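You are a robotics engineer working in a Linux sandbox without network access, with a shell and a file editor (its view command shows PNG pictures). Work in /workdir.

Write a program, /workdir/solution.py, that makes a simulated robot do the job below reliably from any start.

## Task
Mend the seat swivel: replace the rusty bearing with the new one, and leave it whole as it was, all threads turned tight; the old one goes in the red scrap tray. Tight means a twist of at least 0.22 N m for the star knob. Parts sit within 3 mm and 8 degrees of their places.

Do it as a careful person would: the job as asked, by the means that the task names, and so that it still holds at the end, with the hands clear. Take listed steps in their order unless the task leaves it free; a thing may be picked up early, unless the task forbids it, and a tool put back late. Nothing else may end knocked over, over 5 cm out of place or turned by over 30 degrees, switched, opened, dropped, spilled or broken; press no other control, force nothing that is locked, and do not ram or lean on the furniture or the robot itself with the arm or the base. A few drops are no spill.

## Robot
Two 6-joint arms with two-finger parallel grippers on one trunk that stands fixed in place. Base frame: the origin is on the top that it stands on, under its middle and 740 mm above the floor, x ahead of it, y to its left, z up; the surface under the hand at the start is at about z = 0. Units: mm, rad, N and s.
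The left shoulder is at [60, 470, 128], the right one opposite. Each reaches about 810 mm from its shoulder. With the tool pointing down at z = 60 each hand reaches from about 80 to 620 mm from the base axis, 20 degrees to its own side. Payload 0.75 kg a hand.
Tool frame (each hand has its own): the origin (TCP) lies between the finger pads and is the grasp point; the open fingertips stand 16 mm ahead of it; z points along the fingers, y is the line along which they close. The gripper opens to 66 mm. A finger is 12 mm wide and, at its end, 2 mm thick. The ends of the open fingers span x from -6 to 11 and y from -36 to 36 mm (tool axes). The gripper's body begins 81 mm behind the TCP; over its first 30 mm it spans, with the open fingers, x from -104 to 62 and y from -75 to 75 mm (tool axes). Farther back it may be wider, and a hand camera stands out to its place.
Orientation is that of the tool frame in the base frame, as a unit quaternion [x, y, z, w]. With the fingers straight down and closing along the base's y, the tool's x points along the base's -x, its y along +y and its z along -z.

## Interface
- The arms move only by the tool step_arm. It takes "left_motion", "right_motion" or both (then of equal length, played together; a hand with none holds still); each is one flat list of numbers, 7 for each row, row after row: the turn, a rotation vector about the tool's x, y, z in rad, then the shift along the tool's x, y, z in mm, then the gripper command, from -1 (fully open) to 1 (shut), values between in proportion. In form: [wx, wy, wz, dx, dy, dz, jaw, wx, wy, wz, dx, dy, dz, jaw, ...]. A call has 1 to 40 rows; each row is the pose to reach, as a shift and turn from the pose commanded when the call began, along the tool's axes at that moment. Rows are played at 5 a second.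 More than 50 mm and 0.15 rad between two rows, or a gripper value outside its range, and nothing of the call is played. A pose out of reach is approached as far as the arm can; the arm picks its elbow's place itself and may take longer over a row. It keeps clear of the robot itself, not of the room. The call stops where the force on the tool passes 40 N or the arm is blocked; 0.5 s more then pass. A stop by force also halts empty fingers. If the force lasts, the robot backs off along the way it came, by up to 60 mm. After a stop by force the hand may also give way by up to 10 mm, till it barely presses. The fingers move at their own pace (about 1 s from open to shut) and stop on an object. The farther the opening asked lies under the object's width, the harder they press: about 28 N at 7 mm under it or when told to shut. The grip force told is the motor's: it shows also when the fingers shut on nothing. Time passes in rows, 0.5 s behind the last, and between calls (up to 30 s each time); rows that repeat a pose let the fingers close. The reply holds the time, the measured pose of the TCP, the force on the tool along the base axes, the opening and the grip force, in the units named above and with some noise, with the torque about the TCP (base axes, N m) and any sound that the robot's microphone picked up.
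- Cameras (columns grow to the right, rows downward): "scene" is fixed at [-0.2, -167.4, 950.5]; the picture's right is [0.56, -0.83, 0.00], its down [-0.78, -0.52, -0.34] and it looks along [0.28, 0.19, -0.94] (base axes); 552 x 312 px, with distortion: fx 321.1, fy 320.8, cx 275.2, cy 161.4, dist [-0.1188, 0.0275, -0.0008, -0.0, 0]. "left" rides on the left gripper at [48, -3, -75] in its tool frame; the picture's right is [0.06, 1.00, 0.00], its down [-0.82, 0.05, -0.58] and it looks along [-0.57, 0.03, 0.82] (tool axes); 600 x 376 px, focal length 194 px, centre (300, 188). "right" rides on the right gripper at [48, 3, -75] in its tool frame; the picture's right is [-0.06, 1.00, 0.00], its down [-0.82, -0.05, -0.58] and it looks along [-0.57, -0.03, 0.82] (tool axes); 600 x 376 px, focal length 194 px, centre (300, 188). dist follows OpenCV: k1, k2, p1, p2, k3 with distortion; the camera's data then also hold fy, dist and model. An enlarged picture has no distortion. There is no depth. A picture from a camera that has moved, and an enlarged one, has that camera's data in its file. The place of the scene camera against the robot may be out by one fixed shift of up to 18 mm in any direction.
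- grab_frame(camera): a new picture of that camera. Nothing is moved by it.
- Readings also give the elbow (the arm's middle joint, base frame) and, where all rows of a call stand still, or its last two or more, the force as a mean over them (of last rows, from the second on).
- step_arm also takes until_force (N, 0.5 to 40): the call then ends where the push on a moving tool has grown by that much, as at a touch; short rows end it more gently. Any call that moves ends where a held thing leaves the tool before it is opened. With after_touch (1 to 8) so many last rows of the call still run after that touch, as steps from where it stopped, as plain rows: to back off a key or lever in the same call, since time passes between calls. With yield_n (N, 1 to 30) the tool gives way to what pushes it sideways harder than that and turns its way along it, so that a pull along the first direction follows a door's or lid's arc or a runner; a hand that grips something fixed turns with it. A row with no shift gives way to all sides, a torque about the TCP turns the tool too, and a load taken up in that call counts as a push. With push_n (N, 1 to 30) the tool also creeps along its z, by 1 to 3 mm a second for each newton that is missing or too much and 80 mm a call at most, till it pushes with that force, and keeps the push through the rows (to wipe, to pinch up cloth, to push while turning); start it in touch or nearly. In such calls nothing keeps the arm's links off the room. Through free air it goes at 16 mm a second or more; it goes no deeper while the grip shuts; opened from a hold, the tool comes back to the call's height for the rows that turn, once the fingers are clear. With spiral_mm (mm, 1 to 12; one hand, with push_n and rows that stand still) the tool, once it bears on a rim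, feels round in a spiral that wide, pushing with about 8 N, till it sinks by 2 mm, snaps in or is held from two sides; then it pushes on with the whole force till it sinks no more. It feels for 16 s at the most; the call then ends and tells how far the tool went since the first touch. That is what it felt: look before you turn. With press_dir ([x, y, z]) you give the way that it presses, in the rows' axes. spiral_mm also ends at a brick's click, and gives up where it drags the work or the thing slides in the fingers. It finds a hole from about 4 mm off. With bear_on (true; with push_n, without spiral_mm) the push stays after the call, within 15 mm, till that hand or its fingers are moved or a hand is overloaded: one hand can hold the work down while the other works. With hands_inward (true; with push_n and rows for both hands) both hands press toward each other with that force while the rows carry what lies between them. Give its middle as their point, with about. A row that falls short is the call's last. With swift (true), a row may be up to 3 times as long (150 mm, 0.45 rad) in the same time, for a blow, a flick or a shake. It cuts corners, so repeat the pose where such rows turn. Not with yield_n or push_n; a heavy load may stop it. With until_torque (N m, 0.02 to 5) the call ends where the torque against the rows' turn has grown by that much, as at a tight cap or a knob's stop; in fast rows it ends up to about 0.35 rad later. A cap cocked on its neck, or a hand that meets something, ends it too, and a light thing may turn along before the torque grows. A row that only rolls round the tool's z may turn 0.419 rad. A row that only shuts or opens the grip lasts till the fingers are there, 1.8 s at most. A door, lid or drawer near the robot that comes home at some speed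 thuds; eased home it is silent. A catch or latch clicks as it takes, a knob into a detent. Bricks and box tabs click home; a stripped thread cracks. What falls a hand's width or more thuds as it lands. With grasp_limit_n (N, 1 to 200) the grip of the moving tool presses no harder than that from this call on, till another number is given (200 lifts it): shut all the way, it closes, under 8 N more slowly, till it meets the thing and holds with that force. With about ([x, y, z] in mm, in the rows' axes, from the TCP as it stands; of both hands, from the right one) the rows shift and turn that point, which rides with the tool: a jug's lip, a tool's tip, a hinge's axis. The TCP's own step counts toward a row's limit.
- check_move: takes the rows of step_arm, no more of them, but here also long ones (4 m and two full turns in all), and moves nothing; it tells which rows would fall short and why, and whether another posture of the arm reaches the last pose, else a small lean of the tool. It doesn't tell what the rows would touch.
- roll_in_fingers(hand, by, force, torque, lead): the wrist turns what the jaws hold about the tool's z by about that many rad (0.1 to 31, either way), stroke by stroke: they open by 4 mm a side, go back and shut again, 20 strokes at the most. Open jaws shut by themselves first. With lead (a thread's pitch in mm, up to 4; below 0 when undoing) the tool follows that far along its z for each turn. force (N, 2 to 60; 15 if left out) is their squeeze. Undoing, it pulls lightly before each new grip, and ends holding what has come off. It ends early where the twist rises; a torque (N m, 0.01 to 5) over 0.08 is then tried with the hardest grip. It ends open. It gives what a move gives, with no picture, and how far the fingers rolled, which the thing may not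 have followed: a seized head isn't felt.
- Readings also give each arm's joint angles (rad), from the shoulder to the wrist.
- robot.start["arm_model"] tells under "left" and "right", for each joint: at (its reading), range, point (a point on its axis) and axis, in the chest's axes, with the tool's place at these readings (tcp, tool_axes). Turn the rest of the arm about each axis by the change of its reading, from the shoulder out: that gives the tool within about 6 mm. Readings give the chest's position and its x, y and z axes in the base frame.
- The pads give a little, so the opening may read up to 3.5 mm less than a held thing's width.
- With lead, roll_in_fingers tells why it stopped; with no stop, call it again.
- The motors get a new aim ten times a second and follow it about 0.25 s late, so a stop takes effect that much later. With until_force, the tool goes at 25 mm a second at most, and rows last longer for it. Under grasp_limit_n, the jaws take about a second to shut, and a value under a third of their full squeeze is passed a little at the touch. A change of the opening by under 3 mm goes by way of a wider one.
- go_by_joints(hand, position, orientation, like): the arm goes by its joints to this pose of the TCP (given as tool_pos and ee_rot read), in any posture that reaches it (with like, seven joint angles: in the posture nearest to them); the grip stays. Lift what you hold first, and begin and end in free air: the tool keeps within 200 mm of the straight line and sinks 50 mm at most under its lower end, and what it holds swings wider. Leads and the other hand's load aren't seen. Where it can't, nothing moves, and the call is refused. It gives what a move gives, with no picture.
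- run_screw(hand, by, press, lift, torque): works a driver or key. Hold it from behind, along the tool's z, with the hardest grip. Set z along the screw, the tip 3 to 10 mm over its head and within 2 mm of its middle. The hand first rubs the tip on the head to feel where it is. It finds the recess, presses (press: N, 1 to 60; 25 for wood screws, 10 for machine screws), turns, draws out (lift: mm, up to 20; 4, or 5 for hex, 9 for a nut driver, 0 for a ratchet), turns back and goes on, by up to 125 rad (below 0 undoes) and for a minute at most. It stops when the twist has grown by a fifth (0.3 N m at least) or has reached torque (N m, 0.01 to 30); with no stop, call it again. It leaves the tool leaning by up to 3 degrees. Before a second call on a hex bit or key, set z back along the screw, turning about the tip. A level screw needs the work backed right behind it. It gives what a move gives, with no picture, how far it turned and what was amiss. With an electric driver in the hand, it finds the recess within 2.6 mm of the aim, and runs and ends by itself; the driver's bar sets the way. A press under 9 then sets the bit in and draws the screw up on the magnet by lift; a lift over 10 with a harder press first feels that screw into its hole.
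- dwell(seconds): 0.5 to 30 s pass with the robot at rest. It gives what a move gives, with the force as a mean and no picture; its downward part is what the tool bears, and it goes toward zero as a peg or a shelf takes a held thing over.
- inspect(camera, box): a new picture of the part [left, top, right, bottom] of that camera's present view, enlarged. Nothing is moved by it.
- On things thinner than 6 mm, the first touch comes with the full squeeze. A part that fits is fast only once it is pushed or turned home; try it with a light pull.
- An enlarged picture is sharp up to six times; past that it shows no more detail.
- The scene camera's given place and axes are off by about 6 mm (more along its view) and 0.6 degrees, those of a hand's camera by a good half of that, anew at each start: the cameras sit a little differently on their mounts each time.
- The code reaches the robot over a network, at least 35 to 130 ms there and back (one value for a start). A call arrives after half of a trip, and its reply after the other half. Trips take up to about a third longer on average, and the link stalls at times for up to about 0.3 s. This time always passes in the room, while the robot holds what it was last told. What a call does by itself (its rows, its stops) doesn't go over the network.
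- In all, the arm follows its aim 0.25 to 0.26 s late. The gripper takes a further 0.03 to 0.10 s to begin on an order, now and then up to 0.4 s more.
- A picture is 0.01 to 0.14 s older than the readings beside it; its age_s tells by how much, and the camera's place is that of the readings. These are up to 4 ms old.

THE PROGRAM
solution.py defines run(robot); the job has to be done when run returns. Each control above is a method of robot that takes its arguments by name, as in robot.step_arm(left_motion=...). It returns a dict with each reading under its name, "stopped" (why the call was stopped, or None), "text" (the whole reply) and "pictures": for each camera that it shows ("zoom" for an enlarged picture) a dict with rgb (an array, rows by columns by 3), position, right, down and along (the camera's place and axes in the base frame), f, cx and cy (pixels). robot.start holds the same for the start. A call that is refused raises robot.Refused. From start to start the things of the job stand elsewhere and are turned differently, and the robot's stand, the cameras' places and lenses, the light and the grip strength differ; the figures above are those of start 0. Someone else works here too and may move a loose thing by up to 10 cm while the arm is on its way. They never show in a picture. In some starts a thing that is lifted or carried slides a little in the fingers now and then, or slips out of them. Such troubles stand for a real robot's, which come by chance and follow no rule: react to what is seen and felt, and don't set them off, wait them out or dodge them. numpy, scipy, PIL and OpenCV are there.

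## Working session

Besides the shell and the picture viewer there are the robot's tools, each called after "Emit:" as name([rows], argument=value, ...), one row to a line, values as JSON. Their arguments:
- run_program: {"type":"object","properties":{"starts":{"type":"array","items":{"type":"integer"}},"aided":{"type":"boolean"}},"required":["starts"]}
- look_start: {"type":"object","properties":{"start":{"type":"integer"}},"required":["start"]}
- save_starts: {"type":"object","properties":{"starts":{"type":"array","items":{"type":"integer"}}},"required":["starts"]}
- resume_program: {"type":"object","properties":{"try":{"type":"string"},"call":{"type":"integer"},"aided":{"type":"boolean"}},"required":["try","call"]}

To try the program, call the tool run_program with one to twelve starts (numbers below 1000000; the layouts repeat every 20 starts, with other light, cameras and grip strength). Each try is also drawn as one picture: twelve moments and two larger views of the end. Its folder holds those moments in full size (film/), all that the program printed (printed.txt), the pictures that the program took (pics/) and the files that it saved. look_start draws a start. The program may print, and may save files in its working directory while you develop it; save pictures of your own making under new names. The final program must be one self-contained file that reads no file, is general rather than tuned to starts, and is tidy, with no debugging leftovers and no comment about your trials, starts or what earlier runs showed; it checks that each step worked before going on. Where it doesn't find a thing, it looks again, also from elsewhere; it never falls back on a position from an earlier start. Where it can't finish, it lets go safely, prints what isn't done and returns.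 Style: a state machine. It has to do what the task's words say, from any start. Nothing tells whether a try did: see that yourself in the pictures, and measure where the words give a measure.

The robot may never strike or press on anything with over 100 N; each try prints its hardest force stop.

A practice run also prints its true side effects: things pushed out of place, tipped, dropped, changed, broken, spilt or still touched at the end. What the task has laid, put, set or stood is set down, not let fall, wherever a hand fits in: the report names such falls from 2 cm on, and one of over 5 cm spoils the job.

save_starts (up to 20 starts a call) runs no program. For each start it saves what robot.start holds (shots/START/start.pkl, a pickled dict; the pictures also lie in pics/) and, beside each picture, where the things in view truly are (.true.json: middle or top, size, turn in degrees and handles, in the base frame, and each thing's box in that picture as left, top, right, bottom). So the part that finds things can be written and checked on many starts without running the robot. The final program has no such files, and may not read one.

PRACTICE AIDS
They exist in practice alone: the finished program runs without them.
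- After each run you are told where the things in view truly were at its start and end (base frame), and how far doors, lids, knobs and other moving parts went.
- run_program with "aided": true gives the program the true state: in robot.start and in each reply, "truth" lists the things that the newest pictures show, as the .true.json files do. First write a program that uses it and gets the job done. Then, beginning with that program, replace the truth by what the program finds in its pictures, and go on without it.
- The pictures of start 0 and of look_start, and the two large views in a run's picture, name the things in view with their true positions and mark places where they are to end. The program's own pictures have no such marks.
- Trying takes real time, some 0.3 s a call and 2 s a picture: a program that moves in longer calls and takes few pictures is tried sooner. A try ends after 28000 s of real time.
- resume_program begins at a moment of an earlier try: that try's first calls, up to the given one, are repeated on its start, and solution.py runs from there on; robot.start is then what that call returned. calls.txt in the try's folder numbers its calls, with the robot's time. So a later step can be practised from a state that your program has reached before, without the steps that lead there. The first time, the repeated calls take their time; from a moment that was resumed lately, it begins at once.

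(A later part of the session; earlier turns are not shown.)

```bash
cd /workdir; cat src/d_arm.py; cat dev/dbg.py
```

```text
# ---------------------------------------------------------------- the arms

class Trouble(Exception):
    """A step did not work out."""


class Chain:
    """The kinematics of one arm, in the base frame."""

    def __init__(self, model, chest):
        self.used = [k for k, axis in enumerate(model["axis"]) if np.linalg.norm(axis) > 0.5]
        self.zero = np.array(model["at"], float)[self.used]
        self.limits = np.array(model["range"], float)[self.used]
        self.points = np.array(model["point"], float)[self.used] + chest
        self.axes = unit(np.array(model["axis"], float)[self.used])
        self.tool = pose(Rotation.from_matrix(np.array(model["tool_axes"]).T).as_matrix(), np.add(model["tcp"], chest))
        self.shoulder = self.points[1]
        self.bones = np.linalg.norm(self.points[2] - self.points[1]) + np.linalg.norm(self.points[4] - self.points[2])
        self.hand = np.linalg.norm(self.tool[:3, 3] - self.points[4])

    def forward(self, joints):
        """The tool's pose, how each joint turns and shifts it, and where the joints are."""
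        frame, axes, points = np.eye(4), [], []
        for axis, point, turn in zip(self.axes, self.points, Rotation.from_rotvec(
                self.axes * (joints - self.zero)[:, None]).as_matrix()):
            axes.append(frame[:3, :3] @ axis)
            points.append(apply(frame, point))
            frame = frame @ pose(turn, point - turn @ point)
        tool = frame @ self.tool
        axes, points = np.array(axes), np.array(points)
        return tool, np.c_[axes, np.cross(axes, tool[:3, 3] - points)].T, points

    def inverse(self, target, joints):
        """Joint angles for a pose, found from the given ones."""
        scale = np.repeat([200.0, 1.0], 3)
        for _ in range(40):
            tool, slopes, _ = self.forward(joints)
            miss = difference(target, tool) * scale
            if np.linalg.norm(miss) < 0.01:
                break
            slopes = slopes * scale[:, None]
            step = np.linalg.solve(slopes.T @ slopes + 10.0 * np.eye(6), slopes.T @ miss)
            joints = joints + step * min(1.0, 0.4 / np.abs(step).max())
            joints = np.clip(joints, self.limits[:, 0] + 0.05, self.limits[:, 1] - 0.05)
            joints[2] = max(joints[2], 0.3)
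        return joints

    def wrist(self, target):
        """Where the wrist is from the shoulder, for this pose."""
        return target[:3, 3] - self.hand * target[:3, 2] - self.shoulder

    def slack(self, target):
        """How much farther (mm) the arm could stretch than it must for this pose."""
        return self.bones - np.linalg.norm(self.wrist(target))

    def unstretched(self, target, spare):
        """The pose, leant outward if need be to leave that much slack: a straight elbow makes the readings unsteady."""
        lever = self.hand * np.cross(target[:3, 2], unit(self.wrist(target)))
        lean = np.clip((spare - self.slack(target)) / np.linalg.norm(lever), 0.0, 0.25)
        return displaced(target, np.r_[lean * unit(lever), 0.0, 0.0, 0.0])


def difference(frame, other):
    """The turn and shift, along the base's axes, that take `other` to `frame`."""
    return np.r_[rotvec(frame[:3, :3] @ other[:3, :3].T), frame[:3, 3] - other[:3, 3]]


def displaced(frame, step):
    return pose(rot(step[:3]) @ frame[:3, :3], frame[:3, 3] + step[3:])


class ReadingError:
    """How far the tool truly is from where the motors tell, learnt from sightings of the stand.

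    It is a Gaussian process: joint offsets and sag explain the bulk, a part that fades with distance the rest.
    The stand may slide a little whenever it is handled, so each such time begins a new epoch.
    """

    def __init__(self, chain):
        self.chain = chain
        self.epoch = 0.0
        self.sightings, self.errors, self.noises = [], [], []
        self.gram = self.weights = None

    def describe(self, joints, load):
        tool, slopes, points = self.chain.forward(joints)
        levers = np.cross(tool[:3, 3] - points, UP)
        sag = slopes * (slopes[:3].T * levers).sum(1) / 500.0
        swivel = np.r_[UP, np.cross(UP, tool[:3, 3] - [350.0, 0.0, 0.0])]
        slide = np.c_[swivel * 0.01, np.eye(6)[:, 3:5]]
        mount = block_diag(tool[:3, :3] * 0.005, tool[:3, :3] * 0.3)
        causes = np.c_[slopes * [0.02, 0.02, 0.03, 0.05, 0.05, 0.05], sag * 0.015, sag * 0.02 * load, mount,
                       swivel * 0.04, np.eye(6)[:, 3:] * 12.0]
        return causes, slide, np.r_[tool[:3, 3] / 120.0, tool[:3, :3].ravel() / 1.2], self.epoch

    @staticmethod
    def kernel(these, those):
        (causes, slides, places, epochs), (causes2, slides2, places2, epochs2) = zip(*these), zip(*those)
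        gap = np.square(np.array(places)[:, None] - np.array(places2)[None]).sum(2)
        rest = np.kron(np.exp(-0.5 * gap), np.diag(np.repeat([0.004, 1.2], 3) ** 2))
        drift = np.kron(np.minimum.outer(epochs, epochs2), np.ones((6, 6)))
        return np.concatenate(causes) @ np.concatenate(causes2).T + rest + drift * (
            np.concatenate(slides) @ np.concatenate(slides2).T)

    def learn(self, joints, load, error, noise):
        self.sightings.append(self.describe(joints, load))
        self.errors.append(error)
        self.noises.append(noise + np.diag(np.repeat([0.0008, 0.12], 3) ** 2))
        self.gram = self.kernel(self.sightings, self.sightings) + block_diag(*self.noises)
        self.weights = np.linalg.solve(self.gram, np.concatenate(self.errors))

    def predict(self, joints, load):
        if self.weights is None:
            return np.zeros(6)
        return self.kernel([self.describe(joints, load)], self.sightings) @ self.weights

    def doubt(self, joints, load):
        """How uncertain (mm) the tool's place is, sideways."""
        here = [self.describe(joints, load)]
        known = self.kernel(here, self.sightings)
        return np.sqrt(np.diag(self.kernel(here, here) - known @ np.linalg.solve(self.gram, known.T))[3:5].sum())


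def lean_of(tool):
    return np.arccos(np.clip(-tool[2, 2], -1.0, 1.0))


def lifted(frame, height):
    return shift(z=height) @ frame


class Arm:
    """One arm with its gripper and camera. Poses given to it and told by it are true ones, not readings."""

    def __init__(self, robot, side):
        self.robot, self.side, self.sign = robot, side, 1 if side == "left" else -1
        self.chain = Chain(robot.start["arm_model"][side], np.array(robot.start["chest position"], float))
        self.error = ReadingError(self.chain)
        self.note(robot.start)
        self.command = self.read
        self.jaw, self.spare = -1.0, 0.0
        self.load, self.carried = 0.0, []
        self.parked = False
        self.view = Picture(robot.start["pictures"][side])
        self.mount = inv(self.read) @ self.view.read
        self.white = table_white(self.view)

    def note(self, reply):
        side = self.side
        self.read = pose(Rotation.from_quat(reply[side + "_ee_rot"]).as_matrix(), reply[side + "_tool_pos"])
        self.joints = np.array(reply[side + "_joint angles"], float)[self.chain.used]
        self.force = np.array(reply[side + "_contact_force"], float)
        self.torque = np.array(reply[side + "_wrist_torque"], float)
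        self.opening = float(reply[side + "_grip_width"])

    @property
    def tool(self):
        return displaced(self.read, self.error.predict(self.joints, self.load))

    @property
    def push(self):
        """The upward force on the tool, as the elbow alone feels it: the shoulder's friction would drown it."""
        slopes = self.chain.forward(self.joints)[1][:, 2]
        return slopes @ np.r_[1000 * self.torque, self.force] / slopes[5]

    @property
    def rolled(self):
        """How far the wrist is rolled clockwise from the middle of its range."""
        return self.joints[5] * np.sign(self.chain.axes[5] @ self.chain.tool[:3, 2])

    @property
    def twist(self):
        """The torque against a clockwise roll."""
        return -self.torque @ self.read[:3, 2]

    def hang(self):
        """How far the hand, or what it carries, reaches below the TCP."""
        return -(np.concatenate([HAND_CORNERS] + self.carried) @ self.tool[2, :3]).min()

    def heading(self, place):
        """The direction from the shoulder to a place."""
        out = np.asarray(place, float) - self.chain.shoulder
        return np.arctan2(out[1], out[0])

    def turn_of(self, tool):
        """How far a pose of the tool is turned from the arm's own direction."""
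        return wrap(yaw_of(tool) + np.pi - self.heading(tool[:3, 3]))

    def pointing(self, place, turn=0.0, lean=0.0, back=(0.0, 0.0, 0.0)):
        """The tool's pose with its point `back` at the place: fingers down, turned, then leaning outward."""
        rotation = rot_z(self.heading(place) + turn) @ rot([0, -lean, 0]) @ DOWN
        return pose(rotation, place - rotation @ back)

    def reading_for(self, target):
        """What the motors will tell when the tool is truly at the target, or as near to it as the elbow allows."""
        reading, joints = displaced(target, -self.error.predict(self.joints, self.load)), self.joints
        for _ in range(2):
            joints = self.chain.inverse(reading, joints)
            reading = displaced(target, -self.error.predict(joints, self.load))
        return self.chain.unstretched(reading, np.interp(target[2, 3], (140.0, 160.0), (7.0, 15.0)))

    def slack(self, target):
        return self.chain.slack(target) + self.spare

    def toward(self, target, gain=1.0):
        """The command that takes the tool on to the target, keeping what has been made up for the joints' lag."""
        return displaced(self.command, gain * difference(self.reading_for(target), self.read))

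    def play(self, commands, **options):
        """Play poses as rows; True if the torque asked for in the options has ended them."""
        rows = []
        for command in commands:
            relative = inv(self.command) @ command
            rows += [*rotvec(relative), *relative[:3, 3], self.jaw]
        reply = self.robot.step_arm(**{self.side + "_motion": [float(value) for value in rows]}, **options)
        self.note(reply)
        self.parked = False
        self.command = self.read if reply["stopped"] or "out of reach" in reply["text"] else commands[-1]
        if reply["stopped"] and not ("until_torque" in options and "torque" in reply["stopped"]):
            raise Trouble("the arm was stopped")
        return bool(reply["stopped"])

    def glide(self, command, pace=30.0):
        """Send the command along a straight line, easing in and out; an elbow that is nearly straight bends slowly."""
        origin, way = self.command, difference(command, self.command)
        slacks = self.chain.slack(origin), self.chain.slack(command)
        bend = abs(slacks[0] - slacks[1]) / np.interp(min(slacks), (5.0, 15.0, 40.0), (2.5, 9.0, 30.0))
        count = max(np.linalg.norm(way[3:]) / pace, np.linalg.norm(way[:3]) / 0.125, bend)
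        if count <= 2:
            shares = np.arange(1, max(int(np.ceil(count)), 1) + 1)
        else:
            shares = np.cumsum(np.r_[0.5, np.ones(int(np.ceil(count)) - 1), 0.5])
        commands = [displaced(origin, way * share / shares[-1]) for share in shares] + [command]
        for first in range(0, len(commands), 20):
            self.play(commands[first:first + 20])

    def go(self, target, pace=30.0):
        self.glide(self.reading_for(target), pace)

    def rise(self, z, pace=12.0):
        """Go straight up until the TCP is at this height."""
        for _ in range(3):
            if self.tool[2, 3] < z - 2:
                self.glide(self.toward(lifted(self.tool, z - self.tool[2, 3] + 2)), pace)

    def settle(self, target, across=0.6, height=2.0, lift=10.0, tries=8):
        """Come down on the target again and again, making up the miss, so that friction always acts the same way.
        The hand may sag when it moves sideways, so it does that well above the target."""
        tolerance = np.array([0.014, 0.014, 0.03, across, across, height])
        for attempt in range(tries):
            miss = np.abs(difference(self.reading_for(target), self.read))
            if (miss[:5] > [0.07, 0.07, 0.07, 4.0, 4.0]).any():
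                self.glide(self.toward(lifted(target, SAG)), 12.0)
            if self.tool[2, 3] > target[2, 3] + 15:
                self.glide(self.toward(lifted(target, lift)), 12.0)
            goal = self.toward(target, 0.8 if attempt else 1.0)
            self.play([lifted(goal, lift * share) for share in (1, 1, 0.6, 0.3, 0.1, 0, 0)])
            miss = np.abs(difference(self.reading_for(target), self.read)) / tolerance
            if miss.max() < 1 + 0.08 * attempt:
                break
        say('settle', attempt + 1, np.degrees(difference(self.tool, target)[:3]), difference(self.tool, target)[3:], 'push', round(self.push, 1))  # dev
        if miss.max() > 5:
            raise Trouble("the hand does not get to its place")

    def lower(self, line, expected, lowest, steer_to=-np.inf):
        """Go down along the vertical through the pose `line` till the tool bears on something; True if it does.

        Heights are the TCP's. The steps are short near the heights `expected`. Below `steer_to` the tool is no
        longer steered, but left to follow what guides it.
        """
        heights, forces = [self.tool[2, 3]], [self.force[2]]
        while heights[-1] > lowest and len(heights) < 40:
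            tool, z = self.tool, heights[-1]
            step = np.clip(min(z - height - 3 if z > height - 5 else np.inf for height in expected), 3.0, 8.0)
            aim = lifted(line, z - line[2, 3]) if z > steer_to else tool
            self.glide(self.toward(lifted(displaced(tool, 0.6 * difference(aim, tool)), -step)), 4.0)
            heights.append(self.tool[2, 3])
            forces.append(self.force[2])
            pressing = forces[-1] - np.clip(np.percentile(forces, 30), -1.0, 3.5)
            say('  lower', round(self.tool[2, 3] - expected[-1], 1), (self.tool - line)[:2, 3], 'push', round(self.push, 1), round(pressing, 1), self.force)  # dev
            if pressing > 9 or pressing > 3.5 and len(heights) > 2 and heights[-3] - heights[-1] < 1.2:
                return True
        return False

    def ease(self):
        """Take the push off what the tool bears on."""
        self.glide(lifted(self.command, 4.0))
        say('  eased', round(self.push, 1), self.force, round(self.tool[2, 3], 1))  # dev

    def roll(self, angle, step=0.4, sink=0.0, **options):
        """Turn the wrist about the tool's axis, sinking along it on the way; True if a torque has ended that."""
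        count = max(int(np.ceil(abs(angle) / step)), 1)
        origin = self.command
        commands = [origin @ pose(rot_z(angle * share), (0, 0, sink * share)) for share in np.arange(1, count + 1) / count]
        most = min(int(2.9 / step), 40)
        return any(self.play(commands[first:first + most], **options) for first in range(0, count, most))

    def set_jaw(self, opening):
        jaw = float(np.clip(1.0 - opening / 33.0, -1.0, 1.0))
        if jaw != self.jaw:
            self.jaw = jaw
            self.play([self.command] * 2)

    def look(self, points=None, margin=12, load=True):
        """A picture, enlarged around the given points if there are any. It knows the camera's true pose, and what the
        fingers and (with `load`) the thing in them hide."""
        if points is None:
            data = self.robot.grab_frame(camera=self.side)["pictures"][self.side]
        else:
            pixels = self.view.project(apply(inv(self.tool @ self.mount), points))
            size = np.array([self.view.width, self.view.height], float)
            low, high = np.clip(pixels.min(0) - margin, 0, size), np.clip(pixels.max(0) + margin, 0, size)
            half = size / 2 * np.clip(((high - low) / size).max(), 0.2, 1.0)
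            middle = np.clip((low + high) / 2, half, size - half)
            box = [int(round(value)) for value in (*(middle - half), *(middle + half))]
            data = self.robot.inspect(camera=self.side, box=box)["pictures"]["zoom"]
        picture = Picture(data)
        picture.white, picture.camera = self.white, self.tool @ self.mount
        bodies = finger_bodies(self.opening) + finger_roots(self.opening) + self.carried * load
        picture.hand = [apply(inv(self.mount), body) for body in bodies]
        return picture

    def calibrate(self, proof):
        """Find how the camera sits on the hand, from the open fingertips; True if that share of their outline shows."""
        tips = np.concatenate(finger_bodies(self.opening))
        picture = self.look(apply(self.tool, tips[tips[:, 2] > 0]), 40)
        steps = grid(0, 0, 0, span(13, 1), span(11, 1), span(14, 2))
        fit = locate(picture, finger_edges(self.opening), inv(self.mount), [0.003] * 3 + [8] * 3, steps, blur=3.5, spacing=3)
        show('fingers', picture, fit, inv(fit.frame)[:3, 3] - self.mount[:3, 3])  # dev
        if fit.share > proof:
            self.mount = inv(fit.frame)
        return fit.share > proof

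    def learn(self, fit, stand, trust=0.15):
        """Take in a sighting of the stand, and note how much more reach the readings leave to spare than it seems."""
        tool = stand @ inv(fit.frame) @ inv(self.mount)
        lever = np.block([[np.eye(3), np.zeros((3, 3))], [np.cross(np.eye(3), tool[:3, 3] - stand[:3, 3]).T, np.eye(3)]])
        slopes = lever @ block_diag(stand[:3, :3], stand[:3, :3])
        before = self.tool  # dev
        self.error.learn(self.joints, self.load, difference(tool, self.read), trust * slopes @ fit.covariance @ slopes.T)
        self.spare = self.chain.slack(self.read) - self.chain.slack(self.tool)
        say('sight', self.side, 'innov', np.degrees(difference(tool, before)[:3]), difference(tool, before)[3:], 'left', difference(tool, self.tool)[3:], 'J6', round(self.rolled, 2))  # dev


def table_white(picture):
    """Gains that make the table, which fills most of the upper part of the picture, a neutral light grey."""
    colours = picture.rgb[:picture.height // 3:2, picture.width // 5:-picture.width // 5:2].reshape(-1, 3)
    light = colours[(colours.min(1) > np.percentile(colours.min(1), 35))]
    return (180.0 / np.median(light, axis=0)).astype(np.float32)


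# ---- development harness
import pickle as _pk, os as _os, time as _time, traceback as _tb, sys as _sys, types as _types, io as _io
np.set_printoptions(precision=2, suppress=True, linewidth=200)
_LOG = []; _SNAP = {}; _TXT = []; _OUT = ['.']; _N = [0]; _BASE = [0]
_mod = _types.ModuleType('devmod'); _sys.modules['devmod'] = _mod
for _k, _v in list(globals().items()):
    if isinstance(_v, type) and _v.__module__ == Job.__module__ and _k != 'Job':
        _v.__module__ = 'devmod'; setattr(_mod, _k, _v)
Job.__module__ = 'devmod'; _mod.Job = Job
def _n(): return len(_LOG) + _BASE[0]
def say(*a):
    _TXT.append(' '.join([f'[{_n()}]'] + [str(x) for x in a]))
def show(name, pic, fit, *extra):
    _N[0] += 1
    im = (np.clip(pic.rgb / 255, 0, 1) ** .7 * 255).astype(np.uint8)[:, :, ::-1].copy()
    if len(fit.marks):
        for q, h in zip(*fit.marks[:2]): cv2.circle(im, tuple(int(v) for v in np.round(q)), 1, (0, 255, 255) if h else (0, 0, 255), -1)
    cv2.putText(im, f'c{_n()} {name} {fit.found}/{fit.sought}', (4, 370), 0, .5, (255, 255, 0), 1)
    cv2.imwrite(f'{_OUT[0]}/f{_n():04d}_{_N[0]:03d}_{name.replace(" ", "_")}.jpg', im, [cv2.IMWRITE_JPEG_QUALITY, 85])
    say('  see', name, f'{fit.found}/{fit.sought}={fit.share:.2f}', *extra)
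class _P(_pk.Pickler):
    def persistent_id(s, o): return 'robot' if isinstance(o, _Rec) else 'view' if isinstance(o, np.ndarray) and o.ndim == 3 and o.shape[0] > 300 else None
def enter(job, state):
    say('STATE', state.__name__, job.part.name if job.part else '', job.bound, job.arm.side if job.arm else '', 't', _TIME[0])
    b = _io.BytesIO(); _P(b).dump((job, state.__name__)); _SNAP[_n()] = b.getvalue()
    if _SET[0] > STOP_AFTER or len(_LOG) > MAX_CALLS: raise _End()
_TIME = [0]; _SET = [0]; MAX_CALLS = 1100
def _pack(r):
    r = dict(r)
    r['pictures'] = {k: {**p, 'rgb': cv2.imencode('.png', np.asarray(p['rgb']))[1]} for k, p in (r.get('pictures') or {}).items()}
    return r
def _unpack(r):
    r = dict(r)
    r['pictures'] = {k: {**p, 'rgb': cv2.imdecode(p['rgb'], 1)} for k, p in r['pictures'].items()}
    return r
class _End(BaseException): pass
_STD = ('stops so far', 'time', 'left_', 'right_', 'chest', 'left joints', 'right joints', 'taken')
class _Rec:
    def __init__(s, robot, past=None):
        s.robot = robot; s.past = past
        s.start = _unpack(past['start']) if past else robot.start
        s.Refused = robot.Refused if robot else type('Refused', (Exception,), {})
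        s.first = _pack(s.start)
    def __getattr__(s, name):
        def f(**kw):
            if len(_LOG) > MAX_CALLS + 100: raise _End()
            if s.robot is None:
                n = _n() - s.past['base']
                if n >= len(s.past['log']): raise _End()
                nm, _, r = s.past['log'][n]
                if nm != name: say('REPLAY DIVERGES', nm, name); raise _End()
                _LOG.append((nm, kw, r)); r = _unpack(r)
            else:
                try: r = getattr(s.robot, name)(**kw)
                except s.Refused as e: say('REFUSED', name, e); raise
                _LOG.append((name, kw, _pack(r)))
            _TIME[0] = r.get('time', _TIME[0])
            extra = [l for l in r['text'].split('\n') if l and not l.startswith(_STD) and 'times; it has' not in l]
            if extra or r['stopped']: say('  >>', name, {k: v for k, v in kw.items() if 'motion' not in k}, r['stopped'], '|', ' | '.join(extra))
            return r
        return f
_print = print
def print(*a):
    _SET[0] += str(a[0]).startswith('Setback')
    say('PRINT', *a); _print(f'[{_n()}]', *a)
def _load(blob, rec):
    u = _pk.Unpickler(_io.BytesIO(blob)); u.persistent_load = lambda k: rec if k == 'robot' else None
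    return u.load()
def _go_on(job, state, robot):
    while state is not None:
        enter(job, state)
        state = job.step(state, robot.Refused)
    print('left to do:', job.left_to_do())
_run = run
def run(robot, past=None, at=None):
    rec = _Rec(robot, past); t0 = _time.time()
    try:
        if SNAP is not None or at is not None:
            _BASE[0], blob = (at, past['snap'][at]) if at is not None else SNAP
            job, name = _load(blob, rec); job.patience = PATIENCE; _upgrade(job); _fill(job)
            _go_on(job, HOOK(job, name), rec)
        else: _run(rec)
    except _End: say('END')
    except Exception: print(_tb.format_exc(), 'CRASH')
    print('real', round(_time.time() - t0), 'cpu', round(_time.process_time()), 'sim', _TIME[0], 'pics', sum(1 for l in _LOG if l[2]['pictures']))
    open(_OUT[0] + '/say.txt', 'w').write('\n'.join(_TXT) + '\n')
    if robot is not None: _pk.dump({'start': rec.first, 'log': _LOG, 'snap': _SNAP, 'base': _BASE[0]}, open('log.pkl', 'wb'))
class Knob: pass
Knob.__module__ = 'devmod'; _mod.Knob = Knob
def _upgrade(job):
    if hasattr(job.old, 'fallen'): return
    new = dict(old=make_bearing(job.old.name, job.old.tints), new=make_bearing(job.new.name, job.new.tints), spider=make_spider(), collar=make_collar(), knob=make_knob(), tray=make_tray())
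    swap = {id(getattr(job, k)): v for k, v in new.items()}
    for k, v in new.items():
        v.frame = getattr(job, k).frame
    job.stack = [swap[id(p)] for p in job.stack]; job.wanted = [swap[id(p)] for p in job.wanted]
    if job.part is not None: job.part = swap[id(job.part)]
    for k, v in new.items(): setattr(job, k, v)
def HOOK(job, name): return getattr(job, name)
SNAP = None
STOP_AFTER = 99
def _fill(job):
    for a in job.arms:
        if not hasattr(a, 'spare'): a.spare = a.chain.slack(a.read) - a.chain.slack(a.tool)
    if not hasattr(job, 'reviewed'): job.reviewed = False
```

Emit:
run_program(starts=[86,87,88,89,90,91,92,94,96,97,99,103])

```text
start 86: the program ran to its end; ended at 923 s after 601 calls; force stops 0; side effects: none; picture: runs/029_start86/film.png
truly, at the start (base frame, mm): new bearing middle [363.0, 293.0, 8.0], turned -117.0 degrees; seat spider middle [349.0, -11.0, 86.0], turned -90.0 degrees; brass collar middle [349.0, -11.0, 105.0], turned -90.0 degrees; star knob middle [349.0, -12.0, 121.0], turned -90.0 degrees; rusty bearing middle [349.0, -11.0, 64.0], turned -90.0 degrees; scrap top [330.0, -266.0, 4.0], turned -102.0 degrees; swivel stand middle [349.0, -11.0, 60.0], turned -90.0 degrees; red scrap tray middle [330.0, -266.0, 15.0], turned -102.0 degrees; yellow duster middle [278.0, 478.0, 25.0], its own corners [[383.0, 517.0, 5.0], [331.0, 433.0, 29.0], [223.0, 416.0, 39.0], [223.0, 545.0, 61.0]], 21% lying open; cloth tub middle [389.0, 474.0, 40.0], turned -90.0 degrees; leaflet middle [617.0, -23.0, 133.0], turned -87.0 degrees; green cloth middle [478.0, 483.0, 34.0], its own corners [[509.0, 479.0, 5.0], [455.0, 398.0, 7.0], [545.0, 405.0, 53.0], [495.0, 580.0, 62.0]], 26% lying open
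truly, at the end (base frame, mm): new bearing middle [349.0, -11.0, 64.0], turned 158.0 degrees; seat spider middle [349.0, -10.0, 86.0], turned -90.0 degrees; brass collar middle [349.0, -10.0, 105.0], turned -127.0 degrees; star knob middle [350.0, -10.0, 121.0], turned 29.0 degrees; rusty bearing middle [330.0, -266.0, 12.0], turned -140.0 degrees; scrap top [331.0, -266.0, 4.0], turned -102.0 degrees; red scrap tray middle [331.0, -266.0, 15.0], turned -102.0 degrees; cloth tub middle [389.0, 474.0, 40.0], turned -90.0 degrees; green cloth middle [478.0, 483.0, 34.0], its own corners [[509.0, 479.0, 5.0], [455.0, 398.0, 7.0], [545.0, 405.0, 53.0], [495.0, 580.0, 62.0]], 26% lying open; swivel stand middle [349.0, -11.0, 60.0], turned -90.0 degrees; orange t-shirt middle [406.0, -629.0, 44.0], its own corners (two of the hem, then the upper outer ends) [[414.0, -723.0, 3.0], [388.0, -619.0, 2.0], [533.0, -710.0, 12.0], [347.0, -697.0, 1.0]], the middle of its top edge [438.0, -519.0, 4.0], 12% lying open
[180] Setback: the arm was stopped
[492] Setback: the hand does not get to its place
[601] The swivel is mended.
[601] real 847 cpu 62 sim 922.5 pics 132

start 87: the program ran to its end; ended at 805 s after 526 calls; force stops 0; side effects: none; picture: runs/029_start87/film.png
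truly, at the start (base frame, mm): new bearing middle [356.0, 173.0, 8.0], turned -56.0 degrees; seat spider middle [349.0, -11.0, 86.0], turned -90.0 degrees; brass collar middle [349.0, -11.0, 105.0], turned -90.0 degrees; star knob middle [349.0, -12.0, 121.0], turned -90.0 degrees; rusty bearing middle [349.0, -11.0, 64.0], turned -90.0 degrees; scrap top [384.0, -261.0, 4.0], turned -60.0 degrees; swivel stand middle [349.0, -11.0, 60.0], turned -90.0 degrees; red scrap tray middle [384.0, -261.0, 15.0], turned -60.0 degrees; leaflet middle [619.0, -30.0, 133.0], turned -85.0 degrees
truly, at the end (base frame, mm): new bearing middle [349.0, -11.0, 64.0], turned -72.0 degrees; seat spider middle [349.0, -11.0, 86.0], turned -90.0 degrees; brass collar middle [349.0, -12.0, 105.0], turned -99.0 degrees; star knob middle [350.0, -10.0, 121.0], turned 21.0 degrees; rusty bearing middle [385.0, -261.0, 12.0], turned -115.0 degrees; scrap top [383.0, -262.0, 4.0], turned -60.0 degrees; yellow duster middle [278.0, 478.0, 25.0], its own corners [[383.0, 517.0, 5.0], [330.0, 433.0, 29.0], [223.0, 416.0, 39.0], [223.0, 545.0, 61.0]], 21% lying open; red scrap tray middle [383.0, -262.0, 15.0], turned -60.0 degrees; cloth tub middle [389.0, 474.0, 40.0], turned -90.0 degrees; green cloth middle [478.0, 483.0, 34.0], its own corners [[509.0, 480.0, 5.0], [454.0, 398.0, 7.0], [545.0, 405.0, 53.0], [494.0, 580.0, 62.0]], 26% lying open; orange t-shirt middle [407.0, -629.0, 44.0], its own corners (two of the hem, then the upper outer ends) [[414.0, -723.0, 3.0], [388.0, -618.0, 2.0], [533.0, -709.0, 12.0], [347.0, -697.0, 1.0]], the middle of its top edge [438.0, -519.0, 4.0], 12% lying open; swivel stand middle [349.0, -11.0, 60.0], turned -90.0 degrees
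[526] The swivel is mended.
[526] real 782 cpu 54 sim 804.5 pics 112

start 88: the program ran to its end; ended at 745 s after 506 calls; force stops 0; side effects: none; picture: runs/029_start88/film.png
truly, at the start (base frame, mm): new bearing middle [385.0, 182.0, 8.0], turned -11.0 degrees; seat spider middle [349.0, 39.0, 86.0], turned -90.0 degrees; brass collar middle [349.0, 39.0, 105.0], turned -90.0 degrees; star knob middle [349.0, 38.0, 121.0], turned -90.0 degrees; rusty bearing middle [349.0, 39.0, 64.0], turned -90.0 degrees; scrap top [318.0, -246.0, 4.0], turned -62.0 degrees; swivel stand middle [349.0, 39.0, 60.0], turned -90.0 degrees; red scrap tray middle [318.0, -246.0, 15.0], turned -62.0 degrees; leaflet middle [629.0, 13.0, 133.0], turned -91.0 degrees
truly, at the end (base frame, mm): new bearing middle [349.0, 38.0, 64.0], turned -26.0 degrees; seat spider middle [349.0, 38.0, 86.0], turned -90.0 degrees; brass collar middle [350.0, 38.0, 105.0], turned -78.0 degrees; star knob middle [350.0, 40.0, 121.0], turned 60.0 degrees; rusty bearing middle [323.0, -246.0, 12.0], turned -109.0 degrees; scrap top [319.0, -245.0, 4.0], turned -62.0 degrees; red scrap tray middle [319.0, -245.0, 15.0], turned -62.0 degrees; cloth tub middle [389.0, 524.0, 40.0], turned -90.0 degrees; orange t-shirt middle [406.0, -579.0, 44.0], its own corners (two of the hem, then the upper outer ends) [[414.0, -673.0, 3.0], [388.0, -569.0, 2.0], [533.0, -660.0, 12.0], [347.0, -647.0, 1.0]], the middle of its top edge [438.0, -469.0, 4.0], 12% lying open; swivel stand middle [349.0, 39.0, 60.0], turned -90.0 degrees; yoke jig middle [657.0, -361.0, 59.0], turned -90.0 degrees
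[506] The swivel is mended.
[506] real 703 cpu 51 sim 745.2 pics 111

start 89: the program ran to its end; ended at 773 s after 528 calls; force stops 0; side effects: none; picture: runs/029_start89/film.png
truly, at the start (base frame, mm): new bearing middle [239.0, 138.0, 8.0], turned -140.0 degrees; seat spider middle [349.0, -11.0, 86.0], turned -90.0 degrees; brass collar middle [349.0, -11.0, 105.0], turned -90.0 degrees; star knob middle [349.0, -12.0, 121.0], turned -90.0 degrees; rusty bearing middle [349.0, -11.0, 64.0], turned -90.0 degrees; scrap top [318.0, -282.0, 4.0], turned -109.0 degrees; swivel stand middle [349.0, -11.0, 60.0], turned -90.0 degrees; red scrap tray middle [318.0, -282.0, 15.0], turned -109.0 degrees; leaflet middle [624.0, 12.0, 133.0], turned -92.0 degrees
truly, at the end (base frame, mm): new bearing middle [350.0, -12.0, 64.0], turned -133.0 degrees; seat spider middle [349.0, -10.0, 86.0], turned -91.0 degrees; brass collar middle [349.0, -11.0, 105.0], turned -98.0 degrees; star knob middle [350.0, -10.0, 121.0], turned 24.0 degrees; rusty bearing middle [320.0, -282.0, 12.0], turned -169.0 degrees; scrap top [318.0, -282.0, 4.0], turned -109.0 degrees; red scrap tray middle [318.0, -282.0, 15.0], turned -109.0 degrees; yellow duster middle [278.0, 478.0, 25.0], its own corners [[383.0, 517.0, 5.0], [331.0, 433.0, 29.0], [223.0, 416.0, 39.0], [223.0, 545.0, 61.0]], 21% lying open; cloth tub middle [389.0, 474.0, 40.0], turned -90.0 degrees; green cloth middle [478.0, 483.0, 34.0], its own corners [[509.0, 479.0, 5.0], [455.0, 398.0, 7.0], [545.0, 405.0, 53.0], [495.0, 580.0, 62.0]], 26% lying open; swivel stand middle [349.0, -11.0, 60.0], turned -90.0 degrees; orange t-shirt middle [406.0, -629.0, 44.0], its own corners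 (two of the hem, then the upper outer ends) [[414.0, -723.0, 3.0], [388.0, -619.0, 2.0], [533.0, -710.0, 12.0], [347.0, -697.0, 1.0]], the middle of its top edge [438.0, -519.0, 4.0], 12% lying open; yoke jig middle [657.0, -411.0, 59.0], turned -90.0 degrees
[528] The swivel is mended.
[528] real 776 cpu 53 sim 773.4 pics 113

start 90: the program ran to its end; ended at 778 s after 546 calls; force stops 0; side effects: none; picture: runs/029_start90/film.png
truly, at the start (base frame, mm): new bearing middle [277.0, 287.0, 8.0], turned 125.0 degrees; seat spider middle [349.0, 39.0, 86.0], turned -90.0 degrees; brass collar middle [349.0, 39.0, 105.0], turned -90.0 degrees; star knob middle [349.0, 38.0, 121.0], turned -90.0 degrees; rusty bearing middle [349.0, 39.0, 64.0], turned -90.0 degrees; scrap top [317.0, -230.0, 4.0], turned -79.0 degrees; swivel stand middle [349.0, 39.0, 60.0], turned -90.0 degrees; red scrap tray middle [317.0, -230.0, 15.0], turned -79.0 degrees; leaflet middle [629.0, 45.0, 133.0], turned -96.0 degrees; yellow duster middle [278.0, 528.0, 25.0], its own corners [[382.0, 567.0, 5.0], [330.0, 483.0, 29.0], [223.0, 466.0, 39.0], [223.0, 595.0, 61.0]], 21% lying open; cloth tub middle [389.0, 524.0, 40.0], turned -90.0 degrees
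truly, at the end (base frame, mm): new bearing middle [349.0, 38.0, 64.0], turned 108.0 degrees; seat spider middle [349.0, 39.0, 86.0], turned -90.0 degrees; brass collar middle [350.0, 39.0, 105.0], turned -77.0 degrees; star knob middle [350.0, 40.0, 121.0], turned 54.0 degrees; rusty bearing middle [318.0, -225.0, 12.0], turned -106.0 degrees; scrap top [316.0, -231.0, 4.0], turned -80.0 degrees; red scrap tray middle [316.0, -231.0, 15.0], turned -80.0 degrees; yellow duster middle [278.0, 528.0, 25.0], its own corners [[382.0, 567.0, 5.0], [330.0, 483.0, 29.0], [223.0, 466.0, 39.0], [223.0, 595.0, 61.0]], 21% lying open; cloth tub middle [389.0, 524.0, 40.0], turned -90.0 degrees; orange t-shirt middle [407.0, -579.0, 44.0], its own corners (two of the hem, then the upper outer ends) [[414.0, -673.0, 3.0], [388.0, -568.0, 2.0], [533.0, -659.0, 12.0], [347.0, -647.0, 1.0]], the middle of its top edge [438.0, -469.0, 4.0], 12% lying open; swivel stand middle [349.0, 39.0, 60.0], turned -90.0 degrees; green cloth middle [478.0, 533.0, 34.0], its own corners [[509.0, 530.0, 5.0], [454.0, 448.0, 7.0], [545.0, 455.0, 53.0], [494.0, 630.0, 62.0]], 26% lying open; yoke jig middle [657.0, -361.0, 59.0], turned -90.0 degrees
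[546] The swivel is mended.
[546] real 742 cpu 52 sim 778.3 pics 131

start 91: the program ran to its end; ended at 812 s after 540 calls; force stops 0; side effects: none; picture: runs/029_start91/film.png
truly, at the start (base frame, mm): new bearing middle [246.0, 164.0, 8.0], turned -126.0 degrees; seat spider middle [349.0, -11.0, 86.0], turned -90.0 degrees; brass collar middle [349.0, -11.0, 105.0], turned -90.0 degrees; star knob middle [349.0, -12.0, 121.0], turned -90.0 degrees; rusty bearing middle [349.0, -11.0, 64.0], turned -90.0 degrees; scrap top [382.0, -239.0, 4.0], turned -74.0 degrees; swivel stand middle [349.0, -11.0, 60.0], turned -90.0 degrees; red scrap tray middle [382.0, -239.0, 15.0], turned -74.0 degrees; leaflet middle [622.0, -9.0, 133.0], turned -91.0 degrees
truly, at the end (base frame, mm): new bearing middle [350.0, -12.0, 64.0], turned -127.0 degrees; seat spider middle [350.0, -12.0, 86.0], turned -90.0 degrees; brass collar middle [350.0, -11.0, 105.0], turned -96.0 degrees; star knob middle [351.0, -11.0, 121.0], turned 23.0 degrees; rusty bearing middle [383.0, -250.0, 12.0], turned -113.0 degrees; scrap top [383.0, -244.0, 4.0], turned -75.0 degrees; yellow duster middle [278.0, 478.0, 25.0], its own corners [[383.0, 517.0, 5.0], [330.0, 433.0, 29.0], [223.0, 416.0, 39.0], [223.0, 545.0, 61.0]], 21% lying open; red scrap tray middle [383.0, -244.0, 15.0], turned -75.0 degrees; cloth tub middle [389.0, 474.0, 40.0], turned -90.0 degrees; green cloth middle [478.0, 483.0, 34.0], its own corners [[509.0, 480.0, 5.0], [454.0, 398.0, 7.0], [545.0, 405.0, 53.0], [494.0, 580.0, 62.0]], 26% lying open; swivel stand middle [350.0, -12.0, 60.0], turned -91.0 degrees; orange t-shirt middle [407.0, -629.0, 44.0], its own corners (two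 of the hem, then the upper outer ends) [[414.0, -723.0, 3.0], [388.0, -618.0, 2.0], [533.0, -709.0, 12.0], [347.0, -697.0, 1.0]], the middle of its top edge [438.0, -519.0, 4.0], 12% lying open
[540] The swivel is mended.
[540] real 772 cpu 55 sim 811.5 pics 124

start 92: the program ran to its end; ended at 767 s after 517 calls; force stops 0; side effects: none; picture: runs/029_start92/film.png
truly, at the start (base frame, mm): new bearing middle [326.0, 144.0, 8.0], turned -174.0 degrees; seat spider middle [349.0, -11.0, 86.0], turned -90.0 degrees; brass collar middle [349.0, -11.0, 105.0], turned -90.0 degrees; star knob middle [349.0, -12.0, 121.0], turned -90.0 degrees; rusty bearing middle [349.0, -11.0, 64.0], turned -90.0 degrees; scrap top [364.0, -230.0, 4.0], turned -88.0 degrees; red scrap tray middle [364.0, -230.0, 15.0], turned -88.0 degrees; swivel stand middle [349.0, -11.0, 60.0], turned -90.0 degrees; leaflet middle [614.0, -15.0, 133.0], turned -95.0 degrees
truly, at the end (base frame, mm): new bearing middle [351.0, -13.0, 64.0], turned 176.0 degrees; seat spider middle [351.0, -12.0, 86.0], turned -92.0 degrees; brass collar middle [351.0, -12.0, 105.0], turned -101.0 degrees; star knob middle [352.0, -12.0, 121.0], turned 16.0 degrees; rusty bearing middle [366.0, -231.0, 12.0], turned -110.0 degrees; scrap top [364.0, -230.0, 4.0], turned -88.0 degrees; yellow duster middle [278.0, 478.0, 25.0], its own corners [[383.0, 517.0, 5.0], [330.0, 433.0, 29.0], [223.0, 416.0, 39.0], [223.0, 545.0, 61.0]], 21% lying open; red scrap tray middle [364.0, -230.0, 15.0], turned -88.0 degrees; cloth tub middle [389.0, 474.0, 40.0], turned -90.0 degrees; green cloth middle [478.0, 483.0, 34.0], its own corners [[509.0, 480.0, 5.0], [454.0, 398.0,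 7.0], [545.0, 405.0, 53.0], [494.0, 580.0, 62.0]], 26% lying open; swivel stand middle [351.0, -13.0, 60.0], turned -92.0 degrees; orange t-shirt middle [407.0, -629.0, 44.0], its own corners (two of the hem, then the upper outer ends) [[414.0, -723.0, 3.0], [388.0, -618.0, 2.0], [533.0, -709.0, 12.0], [347.0, -697.0, 1.0]], the middle of its top edge [438.0, -519.0, 4.0], 12% lying open
[517] The swivel is mended.
[517] real 791 cpu 56 sim 766.7 pics 114

start 94: the program ran to its end; ended at 829 s after 555 calls; force stops 0; side effects: none; picture: runs/029_start94/film.png
truly, at the start (base frame, mm): new bearing middle [308.0, 147.0, 8.0], turned 9.0 degrees; seat spider middle [349.0, -11.0, 86.0], turned -90.0 degrees; brass collar middle [349.0, -11.0, 105.0], turned -90.0 degrees; star knob middle [349.0, -12.0, 121.0], turned -90.0 degrees; rusty bearing middle [349.0, -11.0, 64.0], turned -90.0 degrees; scrap top [354.0, -272.0, 4.0], turned -105.0 degrees; swivel stand middle [349.0, -11.0, 60.0], turned -90.0 degrees; red scrap tray middle [354.0, -272.0, 15.0], turned -105.0 degrees; leaflet middle [623.0, -42.0, 133.0], turned -96.0 degrees
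truly, at the end (base frame, mm): new bearing middle [349.0, -12.0, 64.0], turned 3.0 degrees; seat spider middle [349.0, -10.0, 86.0], turned -89.0 degrees; brass collar middle [349.0, -10.0, 105.0], turned -98.0 degrees; star knob middle [350.0, -11.0, 121.0], turned 15.0 degrees; rusty bearing middle [355.0, -271.0, 12.0], turned 120.0 degrees; scrap top [354.0, -274.0, 4.0], turned -104.0 degrees; red scrap tray middle [354.0, -274.0, 15.0], turned -104.0 degrees; yellow duster middle [278.0, 478.0, 25.0], its own corners [[383.0, 517.0, 5.0], [330.0, 433.0, 29.0], [223.0, 416.0, 39.0], [223.0, 545.0, 61.0]], 21% lying open; cloth tub middle [389.0, 474.0, 40.0], turned -90.0 degrees; green cloth middle [478.0, 483.0, 34.0], its own corners [[509.0, 480.0, 5.0], [454.0, 398.0, 7.0], [545.0, 405.0, 53.0], [494.0, 580.0, 62.0]], 26% lying open; orange t-shirt middle [407.0, -629.0, 44.0], its own corners (two of the hem, then the upper outer ends) [[414.0, -723.0, 3.0], [388.0, -618.0, 2.0], [533.0, -709.0, 12.0], [347.0, -697.0, 1.0]], the middle of its top edge [438.0, -519.0, 4.0], 12% lying open; swivel stand middle [349.0, -11.0, 60.0], turned -90.0 degrees; yoke jig middle [657.0, -411.0, 59.0], turned -90.0 degrees
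[239] Setback: the arm was stopped
[555] The swivel is mended.
[555] real 780 cpu 61 sim 828.5 pics 127

start 96: the program ran to its end; ended at 726 s after 516 calls; force stops 0; side effects: none; picture: runs/029_start96/film.png
truly, at the start (base frame, mm): new bearing middle [266.0, 201.0, 8.0], turned 63.0 degrees; seat spider middle [349.0, 39.0, 86.0], turned -90.0 degrees; brass collar middle [349.0, 39.0, 105.0], turned -90.0 degrees; star knob middle [349.0, 38.0, 121.0], turned -90.0 degrees; rusty bearing middle [349.0, 39.0, 64.0], turned -90.0 degrees; scrap top [384.0, -204.0, 4.0], turned -103.0 degrees; swivel stand middle [349.0, 39.0, 60.0], turned -90.0 degrees; red scrap tray middle [384.0, -204.0, 15.0], turned -103.0 degrees; leaflet middle [636.0, 77.0, 133.0], turned -94.0 degrees; yellow duster middle [278.0, 528.0, 25.0], its own corners [[383.0, 567.0, 5.0], [331.0, 483.0, 29.0], [223.0, 466.0, 39.0], [223.0, 595.0, 61.0]], 21% lying open; cloth tub middle [389.0, 524.0, 40.0], turned -90.0 degrees
truly, at the end (base frame, mm): new bearing middle [350.0, 39.0, 64.0], turned 57.0 degrees; seat spider middle [349.0, 40.0, 86.0], turned -89.0 degrees; brass collar middle [349.0, 39.0, 105.0], turned -87.0 degrees; star knob middle [350.0, 41.0, 121.0], turned 54.0 degrees; rusty bearing middle [384.0, -209.0, 12.0], turned -167.0 degrees; scrap top [380.0, -213.0, 4.0], turned -104.0 degrees; red scrap tray middle [380.0, -213.0, 15.0], turned -104.0 degrees; yellow duster middle [278.0, 528.0, 25.0], its own corners [[383.0, 567.0, 5.0], [331.0, 483.0, 29.0], [223.0, 466.0, 39.0], [223.0, 595.0, 61.0]], 21% lying open; cloth tub middle [389.0, 524.0, 40.0], turned -90.0 degrees; orange t-shirt middle [406.0, -579.0, 44.0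], its own corners (two of the hem, then the upper outer ends) [[414.0, -673.0, 3.0], [388.0, -569.0, 2.0], [533.0, -660.0, 12.0], [347.0, -647.0, 1.0]], the middle of its top edge [438.0, -469.0, 4.0], 12% lying open; swivel stand middle [349.0, 40.0, 60.0], turned -90.0 degrees; green cloth middle [478.0, 533.0, 34.0], its own corners [[509.0, 529.0, 5.0], [455.0, 448.0, 7.0], [545.0, 455.0, 53.0], [495.0, 630.0, 62.0]], 26% lying open; yoke jig middle [657.0, -361.0, 59.0], turned -90.0 degrees
[516] The swivel is mended.
[516] real 739 cpu 50 sim 726.2 pics 118

start 97: the program ran to its end; ended at 815 s after 550 calls; force stops 0; side effects: none; picture: runs/029_start97/film.png
truly, at the start (base frame, mm): new bearing middle [380.0, 110.0, 8.0], turned 98.0 degrees; seat spider middle [349.0, -11.0, 86.0], turned -90.0 degrees; brass collar middle [349.0, -11.0, 105.0], turned -90.0 degrees; star knob middle [349.0, -12.0, 121.0], turned -90.0 degrees; rusty bearing middle [349.0, -11.0, 64.0], turned -90.0 degrees; scrap top [371.0, -252.0, 4.0], turned -76.0 degrees; red scrap tray middle [371.0, -252.0, 15.0], turned -76.0 degrees; swivel stand middle [349.0, -11.0, 60.0], turned -90.0 degrees; leaflet middle [637.0, 17.0, 133.0], turned -94.0 degrees; yellow duster middle [278.0, 478.0, 25.0], its own corners [[383.0, 517.0, 5.0], [331.0, 433.0, 29.0], [223.0, 416.0, 39.0], [223.0, 545.0, 61.0]], 21% lying open
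truly, at the end (base frame, mm): new bearing middle [350.0, -11.0, 64.0], turned 88.0 degrees; seat spider middle [349.0, -11.0, 86.0], turned -90.0 degrees; brass collar middle [350.0, -10.0, 105.0], turned -100.0 degrees; star knob middle [350.0, -11.0, 121.0], turned 21.0 degrees; rusty bearing middle [375.0, -248.0, 12.0], turned -170.0 degrees; scrap top [371.0, -251.0, 4.0], turned -76.0 degrees; yellow duster middle [278.0, 478.0, 25.0], its own corners [[383.0, 517.0, 5.0], [331.0, 433.0, 29.0], [223.0, 416.0, 39.0], [223.0, 545.0, 61.0]], 21% lying open; red scrap tray middle [371.0, -251.0, 15.0], turned -76.0 degrees; cloth tub middle [389.0, 474.0, 40.0], turned -90.0 degrees; green cloth middle [478.0, 483.0, 34.0], its own corners [[509.0, 479.0, 5.0], [455.0, 398.0, 7.0], [545.0, 405.0, 53.0], [495.0, 580.0, 62.0]], 26% lying open; swivel stand middle [349.0, -11.0, 60.0], turned -90.0 degrees; orange t-shirt middle [406.0, -629.0, 44.0], its own corners (two of the hem, then the upper outer ends) [[414.0, -723.0, 3.0], [388.0, -619.0, 2.0], [533.0, -710.0, 12.0], [347.0, -697.0, 1.0]], the middle of its top edge [438.0, -519.0, 4.0], 12% lying open
[550] The swivel is mended.
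[550] real 763 cpu 52 sim 815.5 pics 114

start 99: the program ran to its end; ended at 674 s after 483 calls; force stops 0; side effects: none; picture: runs/029_start99/film.png
truly, at the start (base frame, mm): new bearing middle [345.0, 180.0, 8.0], turned -180.0 degrees; seat spider middle [349.0, 39.0, 86.0], turned -90.0 degrees; brass collar middle [349.0, 39.0, 105.0], turned -90.0 degrees; star knob middle [349.0, 38.0, 121.0], turned -90.0 degrees; rusty bearing middle [349.0, 39.0, 64.0], turned -90.0 degrees; scrap top [343.0, -190.0, 4.0], turned -60.0 degrees; swivel stand middle [349.0, 39.0, 60.0], turned -90.0 degrees; red scrap tray middle [343.0, -190.0, 15.0], turned -60.0 degrees; leaflet middle [645.0, 44.0, 133.0], turned -88.0 degrees
truly, at the end (base frame, mm): new bearing middle [349.0, 38.0, 64.0], turned -162.0 degrees; seat spider middle [350.0, 39.0, 86.0], turned -90.0 degrees; brass collar middle [349.0, 38.0, 105.0], turned -79.0 degrees; star knob middle [350.0, 40.0, 121.0], turned 50.0 degrees; rusty bearing middle [345.0, -186.0, 12.0], turned -105.0 degrees; scrap top [343.0, -190.0, 4.0], turned -60.0 degrees; red scrap tray middle [343.0, -190.0, 15.0], turned -60.0 degrees; yellow duster middle [278.0, 528.0, 25.0], its own corners [[383.0, 567.0, 5.0], [331.0, 483.0, 29.0], [223.0, 466.0, 39.0], [223.0, 595.0, 61.0]], 21% lying open; cloth tub middle [389.0, 524.0, 40.0], turned -90.0 degrees; orange t-shirt middle [406.0, -579.0, 44.0], its own corners (two of the hem, then the upper outer ends) [[414.0, -673.0, 3.0], [388.0, -569.0, 2.0], [533.0, -660.0, 12.0], [347.0, -647.0, 1.0]], the middle of its top edge [438.0, -469.0, 4.0], 12% lying open; green cloth middle [478.0, 533.0, 34.0], its own corners [[509.0,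 529.0, 5.0], [455.0, 448.0, 7.0], [545.0, 455.0, 53.0], [495.0, 630.0, 62.0]], 26% lying open; swivel stand middle [349.0, 39.0, 60.0], turned -90.0 degrees; yoke jig middle [657.0, -361.0, 59.0], turned -90.0 degrees
[483] The swivel is mended.
[483] real 669 cpu 49 sim 673.6 pics 118

start 103: the program ran to its end; ended at 812 s after 519 calls; force stops 0; side effects: none; picture: runs/029_start103/film.png
truly, at the start (base frame, mm): new bearing middle [429.0, 223.0, 8.0], turned -4.0 degrees; seat spider middle [349.0, -11.0, 86.0], turned -90.0 degrees; brass collar middle [349.0, -11.0, 105.0], turned -90.0 degrees; star knob middle [349.0, -12.0, 121.0], turned -90.0 degrees; rusty bearing middle [349.0, -11.0, 64.0], turned -90.0 degrees; scrap top [316.0, -257.0, 4.0], turned -65.0 degrees; red scrap tray middle [316.0, -257.0, 15.0], turned -65.0 degrees; swivel stand middle [349.0, -11.0, 60.0], turned -90.0 degrees; leaflet middle [631.0, 23.0, 133.0], turned -88.0 degrees; yellow duster middle [278.0, 478.0, 25.0], its own corners [[383.0, 517.0, 5.0], [331.0, 433.0, 29.0], [223.0, 416.0, 39.0], [223.0, 545.0, 61.0]], 21% lying open; cloth tub middle [389.0, 474.0, 40.0], turned -90.0 degrees
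truly, at the end (base frame, mm): new bearing middle [349.0, -11.0, 64.0], turned -29.0 degrees; seat spider middle [348.0, -11.0, 86.0], turned -90.0 degrees; brass collar middle [349.0, -10.0, 105.0], turned -98.0 degrees; star knob middle [350.0, -11.0, 121.0], turned 21.0 degrees; rusty bearing middle [318.0, -254.0, 12.0], turned -135.0 degrees; scrap top [316.0, -256.0, 4.0], turned -65.0 degrees; red scrap tray middle [316.0, -256.0, 15.0], turned -65.0 degrees; yellow duster middle [278.0, 478.0, 25.0], its own corners [[383.0, 517.0, 5.0], [331.0, 433.0, 29.0], [223.0, 416.0, 39.0], [223.0, 545.0, 61.0]], 21% lying open; cloth tub middle [389.0, 474.0, 40.0], turned -90.0 degrees; green cloth middle [478.0, 483.0, 34.0], its own corners [[509.0, 479.0, 5.0], [455.0, 398.0, 7.0], [545.0, 405.0, 53.0], [495.0, 580.0, 62.0]], 26% lying open; orange t-shirt middle [406.0, -629.0, 44.0], its own corners (two of the hem, then the upper outer ends) [[414.0, -723.0, 3.0], [388.0, -619.0, 2.0], [533.0, -710.0, 12.0], [347.0, -697.0, 1.0]], the middle of its top edge [438.0, -519.0, 4.0], 12% lying open; swivel stand middle [349.0, -11.0, 60.0], turned -90.0 degrees; yoke jig middle [657.0, -411.0, 59.0], turned -90.0 degrees
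[519] The swivel is mended.
[519] real 753 cpu 53 sim 812.4 pics 113
```

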